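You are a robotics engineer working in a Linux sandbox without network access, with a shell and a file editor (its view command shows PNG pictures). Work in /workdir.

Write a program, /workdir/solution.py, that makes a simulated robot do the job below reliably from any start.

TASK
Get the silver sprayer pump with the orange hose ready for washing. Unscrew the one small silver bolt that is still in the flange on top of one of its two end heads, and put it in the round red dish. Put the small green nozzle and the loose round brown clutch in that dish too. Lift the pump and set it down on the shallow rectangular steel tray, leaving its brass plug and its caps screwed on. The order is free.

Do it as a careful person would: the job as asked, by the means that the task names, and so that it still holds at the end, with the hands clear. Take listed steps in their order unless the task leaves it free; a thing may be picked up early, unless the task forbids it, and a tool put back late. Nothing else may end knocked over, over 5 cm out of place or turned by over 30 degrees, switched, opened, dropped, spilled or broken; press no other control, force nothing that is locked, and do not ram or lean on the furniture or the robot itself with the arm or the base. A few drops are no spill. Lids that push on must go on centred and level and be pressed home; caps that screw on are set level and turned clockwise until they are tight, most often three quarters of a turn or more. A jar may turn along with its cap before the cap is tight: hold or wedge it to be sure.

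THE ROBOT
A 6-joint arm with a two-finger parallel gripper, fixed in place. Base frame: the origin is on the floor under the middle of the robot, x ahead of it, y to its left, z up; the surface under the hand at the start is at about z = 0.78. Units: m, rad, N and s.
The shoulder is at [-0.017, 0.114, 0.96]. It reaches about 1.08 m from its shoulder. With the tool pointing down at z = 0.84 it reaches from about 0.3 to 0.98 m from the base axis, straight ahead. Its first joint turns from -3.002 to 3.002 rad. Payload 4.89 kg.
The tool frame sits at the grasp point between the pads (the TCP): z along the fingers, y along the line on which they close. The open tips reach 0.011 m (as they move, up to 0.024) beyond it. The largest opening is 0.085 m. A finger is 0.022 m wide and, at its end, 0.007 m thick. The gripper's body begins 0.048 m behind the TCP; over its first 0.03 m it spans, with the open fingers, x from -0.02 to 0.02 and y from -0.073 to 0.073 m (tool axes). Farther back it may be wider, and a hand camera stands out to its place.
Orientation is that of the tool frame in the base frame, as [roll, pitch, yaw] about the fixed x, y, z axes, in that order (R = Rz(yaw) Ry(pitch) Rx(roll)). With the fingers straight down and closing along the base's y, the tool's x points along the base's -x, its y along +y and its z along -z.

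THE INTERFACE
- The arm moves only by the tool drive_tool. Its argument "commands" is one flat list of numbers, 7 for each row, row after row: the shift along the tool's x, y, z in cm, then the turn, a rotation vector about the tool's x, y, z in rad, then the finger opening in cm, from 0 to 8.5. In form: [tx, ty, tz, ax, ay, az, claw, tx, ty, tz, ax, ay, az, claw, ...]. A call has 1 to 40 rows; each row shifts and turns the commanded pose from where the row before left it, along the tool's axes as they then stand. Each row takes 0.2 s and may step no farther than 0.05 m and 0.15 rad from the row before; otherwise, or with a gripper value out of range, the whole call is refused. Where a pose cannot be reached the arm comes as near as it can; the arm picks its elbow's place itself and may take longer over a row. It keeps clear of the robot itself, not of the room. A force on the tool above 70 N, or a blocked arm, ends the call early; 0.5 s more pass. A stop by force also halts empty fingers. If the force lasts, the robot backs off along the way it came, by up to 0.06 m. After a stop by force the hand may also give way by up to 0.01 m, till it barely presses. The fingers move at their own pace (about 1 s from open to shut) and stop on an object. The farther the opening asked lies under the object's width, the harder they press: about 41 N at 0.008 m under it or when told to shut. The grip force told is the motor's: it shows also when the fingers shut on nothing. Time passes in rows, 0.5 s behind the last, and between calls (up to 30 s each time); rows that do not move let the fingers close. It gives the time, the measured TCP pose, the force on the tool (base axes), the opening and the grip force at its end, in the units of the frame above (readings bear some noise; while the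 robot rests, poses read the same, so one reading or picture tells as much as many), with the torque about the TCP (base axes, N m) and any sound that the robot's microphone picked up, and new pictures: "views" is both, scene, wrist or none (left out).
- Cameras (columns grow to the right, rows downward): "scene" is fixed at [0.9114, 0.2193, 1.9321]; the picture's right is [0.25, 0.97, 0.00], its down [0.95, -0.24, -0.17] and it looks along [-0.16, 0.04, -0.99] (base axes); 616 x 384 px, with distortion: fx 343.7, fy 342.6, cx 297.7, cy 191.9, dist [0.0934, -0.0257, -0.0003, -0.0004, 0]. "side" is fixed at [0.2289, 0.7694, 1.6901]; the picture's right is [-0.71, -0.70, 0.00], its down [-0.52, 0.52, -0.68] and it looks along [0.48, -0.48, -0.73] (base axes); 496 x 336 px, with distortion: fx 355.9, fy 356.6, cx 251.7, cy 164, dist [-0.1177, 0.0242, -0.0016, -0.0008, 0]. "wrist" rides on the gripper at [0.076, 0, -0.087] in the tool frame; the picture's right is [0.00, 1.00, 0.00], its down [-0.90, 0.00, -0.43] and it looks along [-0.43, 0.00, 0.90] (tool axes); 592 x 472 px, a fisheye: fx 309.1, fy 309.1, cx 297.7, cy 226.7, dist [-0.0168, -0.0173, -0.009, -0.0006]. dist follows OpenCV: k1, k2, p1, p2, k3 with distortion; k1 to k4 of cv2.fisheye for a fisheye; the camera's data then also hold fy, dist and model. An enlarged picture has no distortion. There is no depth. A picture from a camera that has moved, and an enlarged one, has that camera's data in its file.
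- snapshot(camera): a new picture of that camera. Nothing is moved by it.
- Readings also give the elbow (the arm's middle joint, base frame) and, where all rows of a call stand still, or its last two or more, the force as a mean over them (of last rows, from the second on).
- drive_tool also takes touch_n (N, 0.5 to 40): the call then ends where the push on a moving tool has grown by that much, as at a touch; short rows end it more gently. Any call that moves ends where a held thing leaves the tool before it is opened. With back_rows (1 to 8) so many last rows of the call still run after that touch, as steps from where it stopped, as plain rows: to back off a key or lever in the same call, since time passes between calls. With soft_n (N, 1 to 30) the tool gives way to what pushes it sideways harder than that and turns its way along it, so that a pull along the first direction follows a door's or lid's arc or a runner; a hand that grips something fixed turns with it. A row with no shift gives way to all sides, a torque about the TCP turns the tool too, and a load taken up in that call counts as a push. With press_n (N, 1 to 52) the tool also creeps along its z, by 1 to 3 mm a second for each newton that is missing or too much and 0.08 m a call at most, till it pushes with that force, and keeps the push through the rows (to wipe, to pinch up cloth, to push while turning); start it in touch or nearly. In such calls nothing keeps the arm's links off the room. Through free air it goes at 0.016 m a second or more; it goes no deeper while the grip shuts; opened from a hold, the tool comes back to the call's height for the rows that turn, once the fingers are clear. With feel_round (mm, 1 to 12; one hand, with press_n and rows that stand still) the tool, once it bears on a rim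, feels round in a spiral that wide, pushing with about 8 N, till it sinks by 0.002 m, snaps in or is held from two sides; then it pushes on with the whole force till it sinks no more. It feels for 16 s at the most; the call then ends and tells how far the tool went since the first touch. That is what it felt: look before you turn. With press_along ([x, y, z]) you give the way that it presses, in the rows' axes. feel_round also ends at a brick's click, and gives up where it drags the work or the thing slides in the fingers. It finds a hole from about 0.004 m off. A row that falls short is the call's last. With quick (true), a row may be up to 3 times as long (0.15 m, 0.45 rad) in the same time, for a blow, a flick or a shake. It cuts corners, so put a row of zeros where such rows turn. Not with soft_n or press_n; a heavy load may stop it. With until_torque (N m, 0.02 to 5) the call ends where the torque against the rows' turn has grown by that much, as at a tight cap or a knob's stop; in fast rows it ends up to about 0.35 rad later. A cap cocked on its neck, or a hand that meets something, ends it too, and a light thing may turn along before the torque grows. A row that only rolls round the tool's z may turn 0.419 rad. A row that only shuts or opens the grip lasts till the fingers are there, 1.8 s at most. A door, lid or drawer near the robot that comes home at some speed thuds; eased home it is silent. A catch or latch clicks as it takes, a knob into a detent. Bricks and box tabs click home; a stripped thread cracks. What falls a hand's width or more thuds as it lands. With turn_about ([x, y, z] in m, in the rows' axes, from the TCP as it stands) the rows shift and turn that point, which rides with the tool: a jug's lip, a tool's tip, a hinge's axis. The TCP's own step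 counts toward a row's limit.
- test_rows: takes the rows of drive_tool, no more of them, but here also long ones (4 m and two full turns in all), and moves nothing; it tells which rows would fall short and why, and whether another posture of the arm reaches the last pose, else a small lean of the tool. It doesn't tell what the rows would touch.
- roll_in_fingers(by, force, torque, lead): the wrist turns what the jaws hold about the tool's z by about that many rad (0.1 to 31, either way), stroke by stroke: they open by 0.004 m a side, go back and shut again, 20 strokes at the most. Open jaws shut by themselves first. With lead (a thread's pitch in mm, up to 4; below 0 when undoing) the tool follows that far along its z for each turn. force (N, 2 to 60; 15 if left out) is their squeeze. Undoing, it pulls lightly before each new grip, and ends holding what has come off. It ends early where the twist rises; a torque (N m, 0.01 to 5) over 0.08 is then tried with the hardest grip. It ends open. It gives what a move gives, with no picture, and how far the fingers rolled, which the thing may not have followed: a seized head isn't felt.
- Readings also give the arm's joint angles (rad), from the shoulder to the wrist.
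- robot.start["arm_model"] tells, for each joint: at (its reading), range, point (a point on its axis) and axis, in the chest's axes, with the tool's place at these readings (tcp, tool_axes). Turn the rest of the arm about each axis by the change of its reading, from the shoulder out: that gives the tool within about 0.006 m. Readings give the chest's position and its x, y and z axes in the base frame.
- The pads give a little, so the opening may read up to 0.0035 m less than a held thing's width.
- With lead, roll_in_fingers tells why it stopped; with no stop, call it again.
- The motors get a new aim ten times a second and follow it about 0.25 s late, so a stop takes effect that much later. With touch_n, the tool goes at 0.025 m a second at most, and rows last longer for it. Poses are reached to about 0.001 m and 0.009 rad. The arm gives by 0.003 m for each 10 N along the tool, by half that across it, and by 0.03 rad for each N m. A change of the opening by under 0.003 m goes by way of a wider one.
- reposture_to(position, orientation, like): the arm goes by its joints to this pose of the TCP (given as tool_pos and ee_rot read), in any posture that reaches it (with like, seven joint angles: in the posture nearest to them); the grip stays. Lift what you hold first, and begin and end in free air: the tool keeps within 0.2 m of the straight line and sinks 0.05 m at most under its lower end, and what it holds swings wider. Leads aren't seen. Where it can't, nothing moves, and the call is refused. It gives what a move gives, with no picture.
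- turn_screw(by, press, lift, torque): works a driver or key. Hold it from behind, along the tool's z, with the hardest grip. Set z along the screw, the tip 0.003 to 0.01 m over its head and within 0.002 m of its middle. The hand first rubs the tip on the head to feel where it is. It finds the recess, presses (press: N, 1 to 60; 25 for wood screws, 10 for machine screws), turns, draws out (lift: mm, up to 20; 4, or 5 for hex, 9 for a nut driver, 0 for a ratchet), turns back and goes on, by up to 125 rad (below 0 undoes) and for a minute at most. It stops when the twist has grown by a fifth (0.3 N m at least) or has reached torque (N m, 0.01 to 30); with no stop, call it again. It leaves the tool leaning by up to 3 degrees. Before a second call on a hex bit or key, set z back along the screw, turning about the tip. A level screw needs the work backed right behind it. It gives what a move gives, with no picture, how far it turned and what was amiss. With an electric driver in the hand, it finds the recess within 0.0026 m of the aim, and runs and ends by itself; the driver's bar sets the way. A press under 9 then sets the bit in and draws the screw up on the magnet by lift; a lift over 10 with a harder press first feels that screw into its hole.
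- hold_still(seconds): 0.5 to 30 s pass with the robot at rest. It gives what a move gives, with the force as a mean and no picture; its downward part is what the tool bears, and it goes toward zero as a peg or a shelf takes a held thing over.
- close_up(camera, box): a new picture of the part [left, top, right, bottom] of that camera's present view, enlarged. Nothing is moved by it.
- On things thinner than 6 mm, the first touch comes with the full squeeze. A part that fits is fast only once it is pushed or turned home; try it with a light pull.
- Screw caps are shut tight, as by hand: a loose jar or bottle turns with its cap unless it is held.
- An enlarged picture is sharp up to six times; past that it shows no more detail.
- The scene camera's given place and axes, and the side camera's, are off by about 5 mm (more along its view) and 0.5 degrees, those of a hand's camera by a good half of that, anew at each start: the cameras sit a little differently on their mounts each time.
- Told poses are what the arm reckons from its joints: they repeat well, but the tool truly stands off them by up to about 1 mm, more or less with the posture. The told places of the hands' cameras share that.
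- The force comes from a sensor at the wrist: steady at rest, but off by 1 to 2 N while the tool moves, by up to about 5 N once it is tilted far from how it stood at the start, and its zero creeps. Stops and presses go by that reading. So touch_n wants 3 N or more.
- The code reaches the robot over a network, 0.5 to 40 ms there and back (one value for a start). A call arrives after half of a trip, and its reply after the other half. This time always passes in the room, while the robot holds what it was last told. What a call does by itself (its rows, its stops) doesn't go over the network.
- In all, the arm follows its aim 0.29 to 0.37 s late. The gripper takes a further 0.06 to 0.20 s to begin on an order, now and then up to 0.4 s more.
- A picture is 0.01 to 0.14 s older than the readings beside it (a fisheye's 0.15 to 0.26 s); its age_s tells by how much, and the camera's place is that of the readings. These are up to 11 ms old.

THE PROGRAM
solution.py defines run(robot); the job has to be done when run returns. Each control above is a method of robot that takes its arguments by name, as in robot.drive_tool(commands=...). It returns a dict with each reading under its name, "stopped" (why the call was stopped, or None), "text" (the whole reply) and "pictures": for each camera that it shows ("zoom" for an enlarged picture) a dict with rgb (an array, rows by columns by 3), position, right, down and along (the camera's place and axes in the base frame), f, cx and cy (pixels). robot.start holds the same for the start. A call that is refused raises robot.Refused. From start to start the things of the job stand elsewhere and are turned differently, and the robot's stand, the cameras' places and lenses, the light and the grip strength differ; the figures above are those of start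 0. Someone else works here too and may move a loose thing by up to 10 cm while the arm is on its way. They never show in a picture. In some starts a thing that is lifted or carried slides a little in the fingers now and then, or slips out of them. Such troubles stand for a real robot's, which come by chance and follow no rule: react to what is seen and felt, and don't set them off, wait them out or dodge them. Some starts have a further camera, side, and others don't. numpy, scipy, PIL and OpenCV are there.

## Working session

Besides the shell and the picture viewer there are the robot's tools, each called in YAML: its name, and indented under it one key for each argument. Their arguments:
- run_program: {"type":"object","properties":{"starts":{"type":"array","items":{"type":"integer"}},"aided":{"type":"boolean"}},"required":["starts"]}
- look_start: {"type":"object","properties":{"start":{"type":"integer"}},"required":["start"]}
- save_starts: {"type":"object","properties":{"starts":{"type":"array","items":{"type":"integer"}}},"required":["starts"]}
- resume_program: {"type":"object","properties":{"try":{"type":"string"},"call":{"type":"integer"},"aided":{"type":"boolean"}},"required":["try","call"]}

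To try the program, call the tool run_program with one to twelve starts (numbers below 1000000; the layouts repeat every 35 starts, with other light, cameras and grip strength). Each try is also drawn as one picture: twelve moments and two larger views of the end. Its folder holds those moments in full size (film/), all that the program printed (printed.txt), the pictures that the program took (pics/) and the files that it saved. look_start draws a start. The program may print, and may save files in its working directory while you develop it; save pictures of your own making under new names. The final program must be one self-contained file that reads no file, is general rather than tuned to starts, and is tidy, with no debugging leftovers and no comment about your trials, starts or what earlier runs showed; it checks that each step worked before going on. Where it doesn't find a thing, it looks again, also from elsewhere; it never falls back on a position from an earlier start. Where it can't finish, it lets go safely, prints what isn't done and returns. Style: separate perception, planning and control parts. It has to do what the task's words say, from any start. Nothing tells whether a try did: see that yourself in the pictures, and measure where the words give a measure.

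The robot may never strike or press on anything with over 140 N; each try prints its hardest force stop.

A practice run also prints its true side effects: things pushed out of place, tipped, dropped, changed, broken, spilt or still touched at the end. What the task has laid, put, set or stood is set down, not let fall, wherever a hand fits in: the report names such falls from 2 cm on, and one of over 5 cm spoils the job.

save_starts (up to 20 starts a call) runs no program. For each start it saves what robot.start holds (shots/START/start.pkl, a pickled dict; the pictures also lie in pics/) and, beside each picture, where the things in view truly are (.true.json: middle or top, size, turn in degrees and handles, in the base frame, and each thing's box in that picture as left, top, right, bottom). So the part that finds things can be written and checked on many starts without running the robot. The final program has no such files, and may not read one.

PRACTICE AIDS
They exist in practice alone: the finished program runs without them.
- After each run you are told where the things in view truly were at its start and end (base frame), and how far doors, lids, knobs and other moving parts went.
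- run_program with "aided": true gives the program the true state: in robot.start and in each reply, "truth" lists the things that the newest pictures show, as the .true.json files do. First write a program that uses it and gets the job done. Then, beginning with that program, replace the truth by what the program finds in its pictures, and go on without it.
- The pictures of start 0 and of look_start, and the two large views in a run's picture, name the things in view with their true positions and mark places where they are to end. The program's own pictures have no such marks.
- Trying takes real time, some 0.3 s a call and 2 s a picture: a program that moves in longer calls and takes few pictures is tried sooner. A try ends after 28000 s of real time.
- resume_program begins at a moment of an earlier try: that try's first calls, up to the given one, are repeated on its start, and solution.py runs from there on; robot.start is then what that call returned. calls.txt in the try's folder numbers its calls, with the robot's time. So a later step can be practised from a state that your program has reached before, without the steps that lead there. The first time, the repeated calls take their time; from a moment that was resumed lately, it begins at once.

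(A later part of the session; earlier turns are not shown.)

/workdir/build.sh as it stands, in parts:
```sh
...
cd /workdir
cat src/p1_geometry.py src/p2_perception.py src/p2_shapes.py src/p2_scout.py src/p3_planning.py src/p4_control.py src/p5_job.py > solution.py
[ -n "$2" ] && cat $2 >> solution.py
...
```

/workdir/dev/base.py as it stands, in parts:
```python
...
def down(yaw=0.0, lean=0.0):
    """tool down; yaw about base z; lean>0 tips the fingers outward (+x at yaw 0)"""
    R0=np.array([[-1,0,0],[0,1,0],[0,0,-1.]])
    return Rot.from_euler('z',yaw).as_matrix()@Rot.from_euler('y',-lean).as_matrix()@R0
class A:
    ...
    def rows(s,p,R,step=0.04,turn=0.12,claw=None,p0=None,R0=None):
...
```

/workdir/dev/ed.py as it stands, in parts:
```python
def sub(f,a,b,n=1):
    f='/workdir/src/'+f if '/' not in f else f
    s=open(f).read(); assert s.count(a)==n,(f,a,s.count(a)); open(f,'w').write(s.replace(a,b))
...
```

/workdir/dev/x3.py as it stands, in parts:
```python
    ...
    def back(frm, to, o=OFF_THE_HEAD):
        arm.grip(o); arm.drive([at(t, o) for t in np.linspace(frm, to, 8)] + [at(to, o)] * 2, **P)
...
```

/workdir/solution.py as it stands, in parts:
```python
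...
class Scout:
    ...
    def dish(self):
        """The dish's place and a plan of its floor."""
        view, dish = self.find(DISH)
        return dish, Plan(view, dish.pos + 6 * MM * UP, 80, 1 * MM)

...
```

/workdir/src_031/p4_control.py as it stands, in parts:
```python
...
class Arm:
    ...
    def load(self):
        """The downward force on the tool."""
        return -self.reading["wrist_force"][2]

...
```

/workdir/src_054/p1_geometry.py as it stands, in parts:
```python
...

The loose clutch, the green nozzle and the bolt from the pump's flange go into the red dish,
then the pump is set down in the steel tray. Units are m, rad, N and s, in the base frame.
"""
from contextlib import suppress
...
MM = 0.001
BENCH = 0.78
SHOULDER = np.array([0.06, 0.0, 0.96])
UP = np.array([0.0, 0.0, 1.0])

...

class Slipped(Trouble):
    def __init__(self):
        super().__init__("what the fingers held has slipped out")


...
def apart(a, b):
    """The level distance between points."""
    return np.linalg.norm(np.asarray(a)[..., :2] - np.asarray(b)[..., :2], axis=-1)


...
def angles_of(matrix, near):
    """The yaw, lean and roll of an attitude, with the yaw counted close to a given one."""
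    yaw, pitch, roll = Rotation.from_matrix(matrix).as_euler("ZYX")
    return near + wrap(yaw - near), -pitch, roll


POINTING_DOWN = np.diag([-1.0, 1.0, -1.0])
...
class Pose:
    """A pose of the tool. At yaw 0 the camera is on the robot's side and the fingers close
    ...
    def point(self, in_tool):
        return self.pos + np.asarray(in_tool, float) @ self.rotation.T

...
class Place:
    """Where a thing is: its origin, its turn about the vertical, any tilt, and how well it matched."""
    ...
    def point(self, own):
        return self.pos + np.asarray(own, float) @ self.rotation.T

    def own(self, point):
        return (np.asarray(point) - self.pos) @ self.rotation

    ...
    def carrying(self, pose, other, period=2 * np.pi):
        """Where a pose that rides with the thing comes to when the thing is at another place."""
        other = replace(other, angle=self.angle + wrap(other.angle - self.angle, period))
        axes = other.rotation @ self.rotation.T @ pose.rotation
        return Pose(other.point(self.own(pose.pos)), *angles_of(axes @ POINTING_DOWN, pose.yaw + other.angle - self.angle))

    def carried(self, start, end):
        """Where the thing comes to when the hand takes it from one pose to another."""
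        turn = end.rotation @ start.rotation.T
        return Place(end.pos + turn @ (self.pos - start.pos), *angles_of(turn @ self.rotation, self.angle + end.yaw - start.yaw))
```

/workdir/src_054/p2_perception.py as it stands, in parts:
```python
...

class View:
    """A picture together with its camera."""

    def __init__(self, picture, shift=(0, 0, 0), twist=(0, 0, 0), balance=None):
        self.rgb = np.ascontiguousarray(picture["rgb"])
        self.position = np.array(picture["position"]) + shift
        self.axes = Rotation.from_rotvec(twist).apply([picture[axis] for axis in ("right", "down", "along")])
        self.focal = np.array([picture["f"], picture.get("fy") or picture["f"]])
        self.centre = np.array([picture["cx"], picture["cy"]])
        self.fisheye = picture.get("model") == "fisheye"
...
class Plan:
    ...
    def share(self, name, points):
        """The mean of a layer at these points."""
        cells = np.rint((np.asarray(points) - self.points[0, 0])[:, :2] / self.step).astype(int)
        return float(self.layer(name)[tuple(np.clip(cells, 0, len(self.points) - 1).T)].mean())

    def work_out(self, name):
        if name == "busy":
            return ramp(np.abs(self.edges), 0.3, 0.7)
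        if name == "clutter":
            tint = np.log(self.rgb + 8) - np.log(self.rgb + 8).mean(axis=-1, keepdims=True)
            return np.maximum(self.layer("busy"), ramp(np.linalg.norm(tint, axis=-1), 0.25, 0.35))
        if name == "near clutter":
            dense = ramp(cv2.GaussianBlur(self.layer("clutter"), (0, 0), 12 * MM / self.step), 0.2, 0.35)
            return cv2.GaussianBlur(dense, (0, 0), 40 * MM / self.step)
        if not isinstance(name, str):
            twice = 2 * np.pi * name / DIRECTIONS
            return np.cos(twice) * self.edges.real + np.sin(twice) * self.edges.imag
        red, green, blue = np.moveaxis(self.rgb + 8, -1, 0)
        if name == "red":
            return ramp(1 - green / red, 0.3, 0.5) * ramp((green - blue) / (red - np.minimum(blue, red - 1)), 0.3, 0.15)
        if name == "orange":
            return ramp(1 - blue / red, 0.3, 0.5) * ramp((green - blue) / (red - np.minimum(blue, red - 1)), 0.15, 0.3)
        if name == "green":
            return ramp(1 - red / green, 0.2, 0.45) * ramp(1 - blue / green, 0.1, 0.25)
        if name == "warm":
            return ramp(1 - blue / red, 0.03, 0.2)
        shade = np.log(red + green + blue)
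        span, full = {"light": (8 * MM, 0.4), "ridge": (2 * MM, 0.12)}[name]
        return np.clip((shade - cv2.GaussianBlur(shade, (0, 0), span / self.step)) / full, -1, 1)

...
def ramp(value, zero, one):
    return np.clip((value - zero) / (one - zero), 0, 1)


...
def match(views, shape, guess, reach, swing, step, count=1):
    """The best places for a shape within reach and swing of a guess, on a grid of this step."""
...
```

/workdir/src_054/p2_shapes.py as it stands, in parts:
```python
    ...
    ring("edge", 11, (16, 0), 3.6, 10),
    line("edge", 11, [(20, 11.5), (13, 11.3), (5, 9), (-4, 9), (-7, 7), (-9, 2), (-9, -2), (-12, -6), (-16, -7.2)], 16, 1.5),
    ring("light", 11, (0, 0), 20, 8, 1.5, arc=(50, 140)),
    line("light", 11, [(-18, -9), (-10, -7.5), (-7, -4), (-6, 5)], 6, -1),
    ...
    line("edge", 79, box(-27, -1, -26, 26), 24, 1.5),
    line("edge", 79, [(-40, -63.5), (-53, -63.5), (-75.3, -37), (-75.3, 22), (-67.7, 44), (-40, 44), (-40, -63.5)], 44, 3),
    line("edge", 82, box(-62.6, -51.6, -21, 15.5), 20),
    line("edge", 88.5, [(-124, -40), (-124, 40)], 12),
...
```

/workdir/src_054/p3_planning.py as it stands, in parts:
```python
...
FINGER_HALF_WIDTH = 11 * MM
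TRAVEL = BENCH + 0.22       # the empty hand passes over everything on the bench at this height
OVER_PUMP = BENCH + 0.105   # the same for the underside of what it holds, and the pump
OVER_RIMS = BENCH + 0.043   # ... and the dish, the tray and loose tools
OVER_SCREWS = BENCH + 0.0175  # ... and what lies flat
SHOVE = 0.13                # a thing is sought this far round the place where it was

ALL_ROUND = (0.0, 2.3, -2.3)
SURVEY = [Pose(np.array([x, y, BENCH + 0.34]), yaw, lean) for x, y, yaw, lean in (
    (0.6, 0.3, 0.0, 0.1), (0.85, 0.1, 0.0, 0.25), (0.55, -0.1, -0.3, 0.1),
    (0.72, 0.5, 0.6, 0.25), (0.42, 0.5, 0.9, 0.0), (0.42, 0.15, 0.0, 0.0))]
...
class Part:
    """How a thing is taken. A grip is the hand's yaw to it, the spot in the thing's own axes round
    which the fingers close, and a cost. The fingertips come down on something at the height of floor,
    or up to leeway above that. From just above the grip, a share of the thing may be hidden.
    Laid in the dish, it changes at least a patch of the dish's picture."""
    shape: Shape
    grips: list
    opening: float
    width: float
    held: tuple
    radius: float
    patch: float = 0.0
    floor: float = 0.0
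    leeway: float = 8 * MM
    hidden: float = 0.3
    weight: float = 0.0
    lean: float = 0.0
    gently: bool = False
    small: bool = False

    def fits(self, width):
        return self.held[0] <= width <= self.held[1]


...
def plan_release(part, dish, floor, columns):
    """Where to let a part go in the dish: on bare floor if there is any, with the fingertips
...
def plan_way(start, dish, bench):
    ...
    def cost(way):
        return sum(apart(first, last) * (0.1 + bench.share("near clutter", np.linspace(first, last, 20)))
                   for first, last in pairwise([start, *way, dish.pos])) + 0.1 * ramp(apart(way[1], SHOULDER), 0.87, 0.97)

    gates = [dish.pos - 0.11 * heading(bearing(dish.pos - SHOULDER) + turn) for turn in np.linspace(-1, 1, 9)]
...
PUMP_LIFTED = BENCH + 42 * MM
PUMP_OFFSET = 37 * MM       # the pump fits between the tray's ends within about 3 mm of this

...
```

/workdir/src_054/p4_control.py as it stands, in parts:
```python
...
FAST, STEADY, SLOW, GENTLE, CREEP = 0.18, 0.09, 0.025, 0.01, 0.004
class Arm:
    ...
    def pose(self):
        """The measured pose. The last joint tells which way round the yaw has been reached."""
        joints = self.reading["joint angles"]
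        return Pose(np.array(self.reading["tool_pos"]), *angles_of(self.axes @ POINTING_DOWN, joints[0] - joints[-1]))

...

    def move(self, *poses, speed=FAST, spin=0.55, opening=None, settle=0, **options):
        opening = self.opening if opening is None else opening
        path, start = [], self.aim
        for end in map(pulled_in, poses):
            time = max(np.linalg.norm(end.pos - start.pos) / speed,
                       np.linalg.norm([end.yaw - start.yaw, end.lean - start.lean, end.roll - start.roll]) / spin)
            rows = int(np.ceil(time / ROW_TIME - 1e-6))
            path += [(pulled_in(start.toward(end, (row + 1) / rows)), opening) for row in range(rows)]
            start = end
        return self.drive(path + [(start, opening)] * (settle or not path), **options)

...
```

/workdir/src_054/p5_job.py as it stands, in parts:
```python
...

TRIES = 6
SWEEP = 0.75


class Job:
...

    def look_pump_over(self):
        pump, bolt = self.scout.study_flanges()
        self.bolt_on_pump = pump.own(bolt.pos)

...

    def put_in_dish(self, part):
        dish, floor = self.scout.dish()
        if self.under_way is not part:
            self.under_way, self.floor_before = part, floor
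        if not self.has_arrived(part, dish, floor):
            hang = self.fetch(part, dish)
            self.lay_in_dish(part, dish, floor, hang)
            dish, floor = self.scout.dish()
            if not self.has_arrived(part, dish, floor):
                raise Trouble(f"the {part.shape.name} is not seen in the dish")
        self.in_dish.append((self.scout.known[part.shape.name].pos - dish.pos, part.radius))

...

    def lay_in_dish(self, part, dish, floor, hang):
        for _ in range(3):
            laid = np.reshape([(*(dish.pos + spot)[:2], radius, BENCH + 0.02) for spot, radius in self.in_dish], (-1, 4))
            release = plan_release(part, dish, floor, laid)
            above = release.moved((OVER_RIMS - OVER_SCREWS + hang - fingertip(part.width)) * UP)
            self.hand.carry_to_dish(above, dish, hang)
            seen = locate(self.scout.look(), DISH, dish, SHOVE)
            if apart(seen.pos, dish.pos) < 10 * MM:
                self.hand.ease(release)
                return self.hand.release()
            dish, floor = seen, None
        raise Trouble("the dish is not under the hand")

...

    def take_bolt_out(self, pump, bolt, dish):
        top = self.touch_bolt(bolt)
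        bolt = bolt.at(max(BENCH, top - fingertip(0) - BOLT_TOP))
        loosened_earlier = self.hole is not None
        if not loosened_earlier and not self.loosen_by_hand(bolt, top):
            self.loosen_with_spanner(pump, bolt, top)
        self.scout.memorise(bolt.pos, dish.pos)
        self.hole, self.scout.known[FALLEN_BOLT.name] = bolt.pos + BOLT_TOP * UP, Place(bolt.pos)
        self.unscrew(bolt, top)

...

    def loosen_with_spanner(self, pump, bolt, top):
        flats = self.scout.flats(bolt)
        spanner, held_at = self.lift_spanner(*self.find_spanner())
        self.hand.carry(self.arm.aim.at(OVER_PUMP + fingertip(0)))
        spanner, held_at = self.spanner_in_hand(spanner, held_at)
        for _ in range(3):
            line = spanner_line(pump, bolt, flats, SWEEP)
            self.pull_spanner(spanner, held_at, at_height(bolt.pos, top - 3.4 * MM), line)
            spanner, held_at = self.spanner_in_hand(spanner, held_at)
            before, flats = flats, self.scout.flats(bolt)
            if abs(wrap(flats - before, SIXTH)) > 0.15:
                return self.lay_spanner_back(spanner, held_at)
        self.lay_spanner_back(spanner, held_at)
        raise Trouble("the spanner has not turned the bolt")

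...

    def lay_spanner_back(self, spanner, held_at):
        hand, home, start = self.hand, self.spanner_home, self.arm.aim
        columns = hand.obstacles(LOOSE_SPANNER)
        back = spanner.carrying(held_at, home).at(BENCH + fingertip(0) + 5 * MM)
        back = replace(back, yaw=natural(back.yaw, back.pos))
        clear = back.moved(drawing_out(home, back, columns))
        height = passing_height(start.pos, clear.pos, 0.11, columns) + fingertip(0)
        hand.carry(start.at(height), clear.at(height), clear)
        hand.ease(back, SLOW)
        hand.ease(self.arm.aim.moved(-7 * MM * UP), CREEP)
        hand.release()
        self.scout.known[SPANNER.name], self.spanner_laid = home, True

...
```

```bash
cd /workdir && python3 - <<'E'
exec(open('/workdir/dev/ed.py').read())
sub('p1_geometry.py','''The loose clutch, the green nozzle and the bolt from the pump's flange go into the red dish,
then the pump is set down in the steel tray. Units are m, rad, N and s, in the base frame.
"""''','''The loose clutch and the green nozzle go into the red dish, and the pump is set down in the steel tray.
There the bolt is unscrewed from its flange and put in the dish too. A bolt that is too tight for the
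fingers is first loosened with the 10 mm spanner, which is then laid back where it was found.

The file has five parts: geometry, perception, planning, control and the job itself.
Units are m, rad, N and s, in the base frame.
"""''')
sub('p1_geometry.py','''        return Pose(other.point(self.own(pose.pos)), *angles_of(axes @ POINTING_DOWN, pose.yaw + other.angle - self.angle))''',
'''        angles = angles_of(axes @ POINTING_DOWN, pose.yaw + other.angle - self.angle)
        return Pose(other.point(self.own(pose.pos)), *angles)''')
sub('p1_geometry.py','''        return Place(end.pos + turn @ (self.pos - start.pos), *angles_of(turn @ self.rotation, self.angle + end.yaw - start.yaw))
''','''        angles = angles_of(turn @ self.rotation, self.angle + end.yaw - start.yaw)
        return Place(end.pos + turn @ (self.pos - start.pos), *angles)


''')
sub('p1_geometry.py','''BENCH = 0.78
SHOULDER = np.array([0.06, 0.0, 0.96])
''','''BENCH = 0.78
SHOULDER = np.array([0.06, 0.0, 0.96])  # on the axis of the arm's first joint
''')
sub('p1_geometry.py','''class Slipped(Trouble):
    def''','''class Slipped(Trouble):
    """The hand has lost its load."""

    def''')
sub('p2_shapes.py','''(-9, 2), (-9, -2), (-12, -6), (-16, -7.2)], 16, 1.5),''','''(-9, 2), (-9, -2), (-12, -6), (-16, -7.2)],
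         16, 1.5),''')
sub('p2_shapes.py','''(-40, 44), (-40, -63.5)], 44, 3),''','''(-40, 44), (-40, -63.5)],
         44, 3),''')
sub('p3_planning.py','''        return sum(apart(first, last) * (0.1 + bench.share("near clutter", np.linspace(first, last, 20)))
                   for first, last in pairwise([start, *way, dish.pos])) + 0.1 * ramp(apart(way[1], SHOULDER), 0.87, 0.97)
''','''        going = sum(apart(first, last) * (0.1 + bench.share("near clutter", np.linspace(first, last, 20)))
                    for first, last in pairwise([start, *way, dish.pos]))
        return going + 0.1 * ramp(apart(way[1], SHOULDER), 0.87, 0.97)
''')
sub('p3_planning.py','''TRAVEL = BENCH + 0.22       # the empty hand passes over everything on the bench at this height
OVER_PUMP = BENCH + 0.105   # the same for the underside of what it holds, and the pump
OVER_RIMS = BENCH + 0.043   # ... and the dish, the tray and loose tools
OVER_SCREWS = BENCH + 0.0175  # ... and what lies flat
SHOVE = 0.13                # a thing is sought this far round the place where it was
''','''TRAVEL = BENCH + 0.22         # at this height the empty hand passes over everything on the bench
OVER_PUMP = BENCH + 0.105     # at this height the underside of a load passes over the pump,
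OVER_RIMS = BENCH + 0.043     # at this one over the dish, the tray and loose tools,
OVER_SCREWS = BENCH + 0.0175  # and at this one over what lies flat
SHOVE = 0.13                  # a thing is sought this far round the place where it was
''')
sub('p3_planning.py','''ALL_ROUND = (0.0, 2.3, -2.3)
SURVEY''','''# Turns of the hand that show a thing from all sides, and poses that between them show the whole bench.
ALL_ROUND = (0.0, 2.3, -2.3)
SURVEY''')
sub('p3_planning.py','''    Laid in the dish, it changes at least a patch of the dish's picture."""''','''    Laid in the dish, it changes at least a patch of the dish's picture. Held is the range of openings
    that show it to be in the fingers."""''')
sub('p3_planning.py','''PUMP_OFFSET = 37 * MM       # the pump''','''PUMP_OFFSET = 37 * MM  # the pump''')
sub('p4_control.py','''    def move(self, *poses, speed=FAST, spin=0.55, opening=None, settle=0, **options):
''','''    def move(self, *poses, speed=FAST, spin=0.55, opening=None, settle=0, **options):
        """Goes straight from pose to pose, then rests for some rows. Returns whether a touch ended it."""
''')
sub('p5_job.py','''            laid = np.reshape([(*(dish.pos + spot)[:2], radius, BENCH + 0.02) for spot, radius in self.in_dish], (-1, 4))
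            release = plan_release(part, dish, floor, laid)
''','''            laid = [(*(dish.pos + spot)[:2], radius, BENCH + 0.02) for spot, radius in self.in_dish]
            release = plan_release(part, dish, floor, np.reshape(laid, (-1, 4)))
''')
sub('p5_job.py','''    def put_in_dish(self, part):
''','''    def put_in_dish(self, part):
        """Brings a part to the dish unless it is there already, and looks to see that it has arrived."""
''')
sub('p5_job.py','''    def lay_in_dish(self, part, dish, floor, hang):
''','''    def lay_in_dish(self, part, dish, floor, hang):
        """Carries the held part over the dish, following it if it has been moved, and sets the part down."""
''')
sub('p5_job.py','''    def take_bolt_out(self, pump, bolt, dish):
''','''    def take_bolt_out(self, pump, bolt, dish):
        """Loosens and unscrews the bolt, and ends with it in the fingers."""
''')
sub('p5_job.py','''    def loosen_with_spanner(self, pump, bolt, top):
''','''    def loosen_with_spanner(self, pump, bolt, top):
        """Pulls with the spanner until the head is seen to have turned, and lays the spanner back."""
''')
sub('p5_job.py','''    def lay_spanner_back(self, spanner, held_at):
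''','''    def lay_spanner_back(self, spanner, held_at):
        """Slides the held spanner in at its old place, under whatever overhangs it, and sets it down."""
''')
sub('p5_job.py','''    def look_pump_over(self):
''','''    def look_pump_over(self):
        """Notes which head has the bolt, so that the pump can be set down with that head in the open."""
''')
sub('p5_job.py','''TRIES = 6
SWEEP = 0.75
''','''TRIES = 6
SWEEP = 0.75  # one pull of the spanner
''')
sub('p2_perception.py','''class View:
    """A picture together with its camera."""''','''class View:
    """A picture together with its camera, corrected by a shift and a twist, and its colour balance."""''')
sub('p2_perception.py','''    def work_out(self, name):
''','''    def work_out(self, name):
        """Computes a layer: up to one for a full match."""
''')
E
./build.sh && awk 'length>120{print FILENAME": "FNR": "length}' solution.py; grep -n -B3 -A3 "^# ====" solution.py | head -70; grep -n -i "trial\|start [0-9]\|debug\|truth\|open(\|pickle\|imwrite" solution.py; wc -l solution.py; python3 - <<'E'
import ast
def strip(p):
    t=ast.parse(p)
    for n in ast.walk(t):
        if isinstance(n,(ast.FunctionDef,ast.ClassDef,ast.Module)) and ast.get_docstring(n): n.body=n.body[1:] or [ast.Pass()]
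    return ast.unparse(t).split('\n')
import difflib
order="p1_geometry p2_perception p2_shapes p2_scout p3_planning p4_control p5_job".split()
a=strip(''.join(open('/workdir/src_054/%s.py'%n).read() for n in order)); b=strip(open('/workdir/solution.py').read())
print('\n'.join(l for l in difflib.unified_diff(a,b,lineterm='',n=0) if not l.startswith('@')))
E
```

```text
35-        super().__init__("what the fingers held has slipped out")
36-
37-
38:# ======================================================================================
39-# Geometry
40:# ======================================================================================
41-
42-def heading(angle):
43-    """The level unit vector at this angle from the base's x axis."""
--
149-        return Place(end.pos + turn @ (self.pos - start.pos), *angles)
150-
151-
152:# ======================================================================================
153-# Perception
154:# ======================================================================================
155-
156-class View:
157-    """A picture together with its camera, corrected by a shift and a twist, and its colour balance."""
--
753-        return self.flats(bolt)
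754-
755-
756:# ======================================================================================
757-# Planning
758:# ======================================================================================
759-
760-CAMERA = np.array([0.076, 0.0, -0.087])
761-WIDEST = 0.085
--
1113-    return apart(place.pos, home.pos) > 0.03 or abs(wrap(place.angle - home.angle, period)) > 0.25
1114-
1115-
1116:# ======================================================================================
1117-# Control
1118:# ======================================================================================
1119-
1120-ROW_TIME = 0.2
1121-HOVER = 0.06
--
1361-            arm.move(arm.aim.at(max(TRAVEL, arm.aim.pos[2])))
1362-
1363-
1364:# ======================================================================================
1365-# The job
1366:# ======================================================================================
1367-
1368-TRIES = 6
1369-SWEEP = 0.75  # one pull of the spanner
1730 solution.py
--- 
+++ 
-        return Pose(other.point(self.own(pose.pos)), *angles_of(axes @ POINTING_DOWN, pose.yaw + other.angle - self.angle))
+        angles = angles_of(axes @ POINTING_DOWN, pose.yaw + other.angle - self.angle)
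+        return Pose(other.point(self.own(pose.pos)), *angles)
-        return Place(end.pos + turn @ (self.pos - start.pos), *angles_of(turn @ self.rotation, self.angle + end.yaw - start.yaw))
+        angles = angles_of(turn @ self.rotation, self.angle + end.yaw - start.yaw)
+        return Place(end.pos + turn @ (self.pos - start.pos), *angles)
-        return sum((apart(first, last) * (0.1 + bench.share('near clutter', np.linspace(first, last, 20))) for first, last in pairwise([start, *way, dish.pos]))) + 0.1 * ramp(apart(way[1], SHOULDER), 0.87, 0.97)
+        going = sum((apart(first, last) * (0.1 + bench.share('near clutter', np.linspace(first, last, 20))) for first, last in pairwise([start, *way, dish.pos])))
+        return going + 0.1 * ramp(apart(way[1], SHOULDER), 0.87, 0.97)
-            laid = np.reshape([(*(dish.pos + spot)[:2], radius, BENCH + 0.02) for spot, radius in self.in_dish], (-1, 4))
-            release = plan_release(part, dish, floor, laid)
+            laid = [(*(dish.pos + spot)[:2], radius, BENCH + 0.02) for spot, radius in self.in_dish]
+            release = plan_release(part, dish, floor, np.reshape(laid, (-1, 4)))
```

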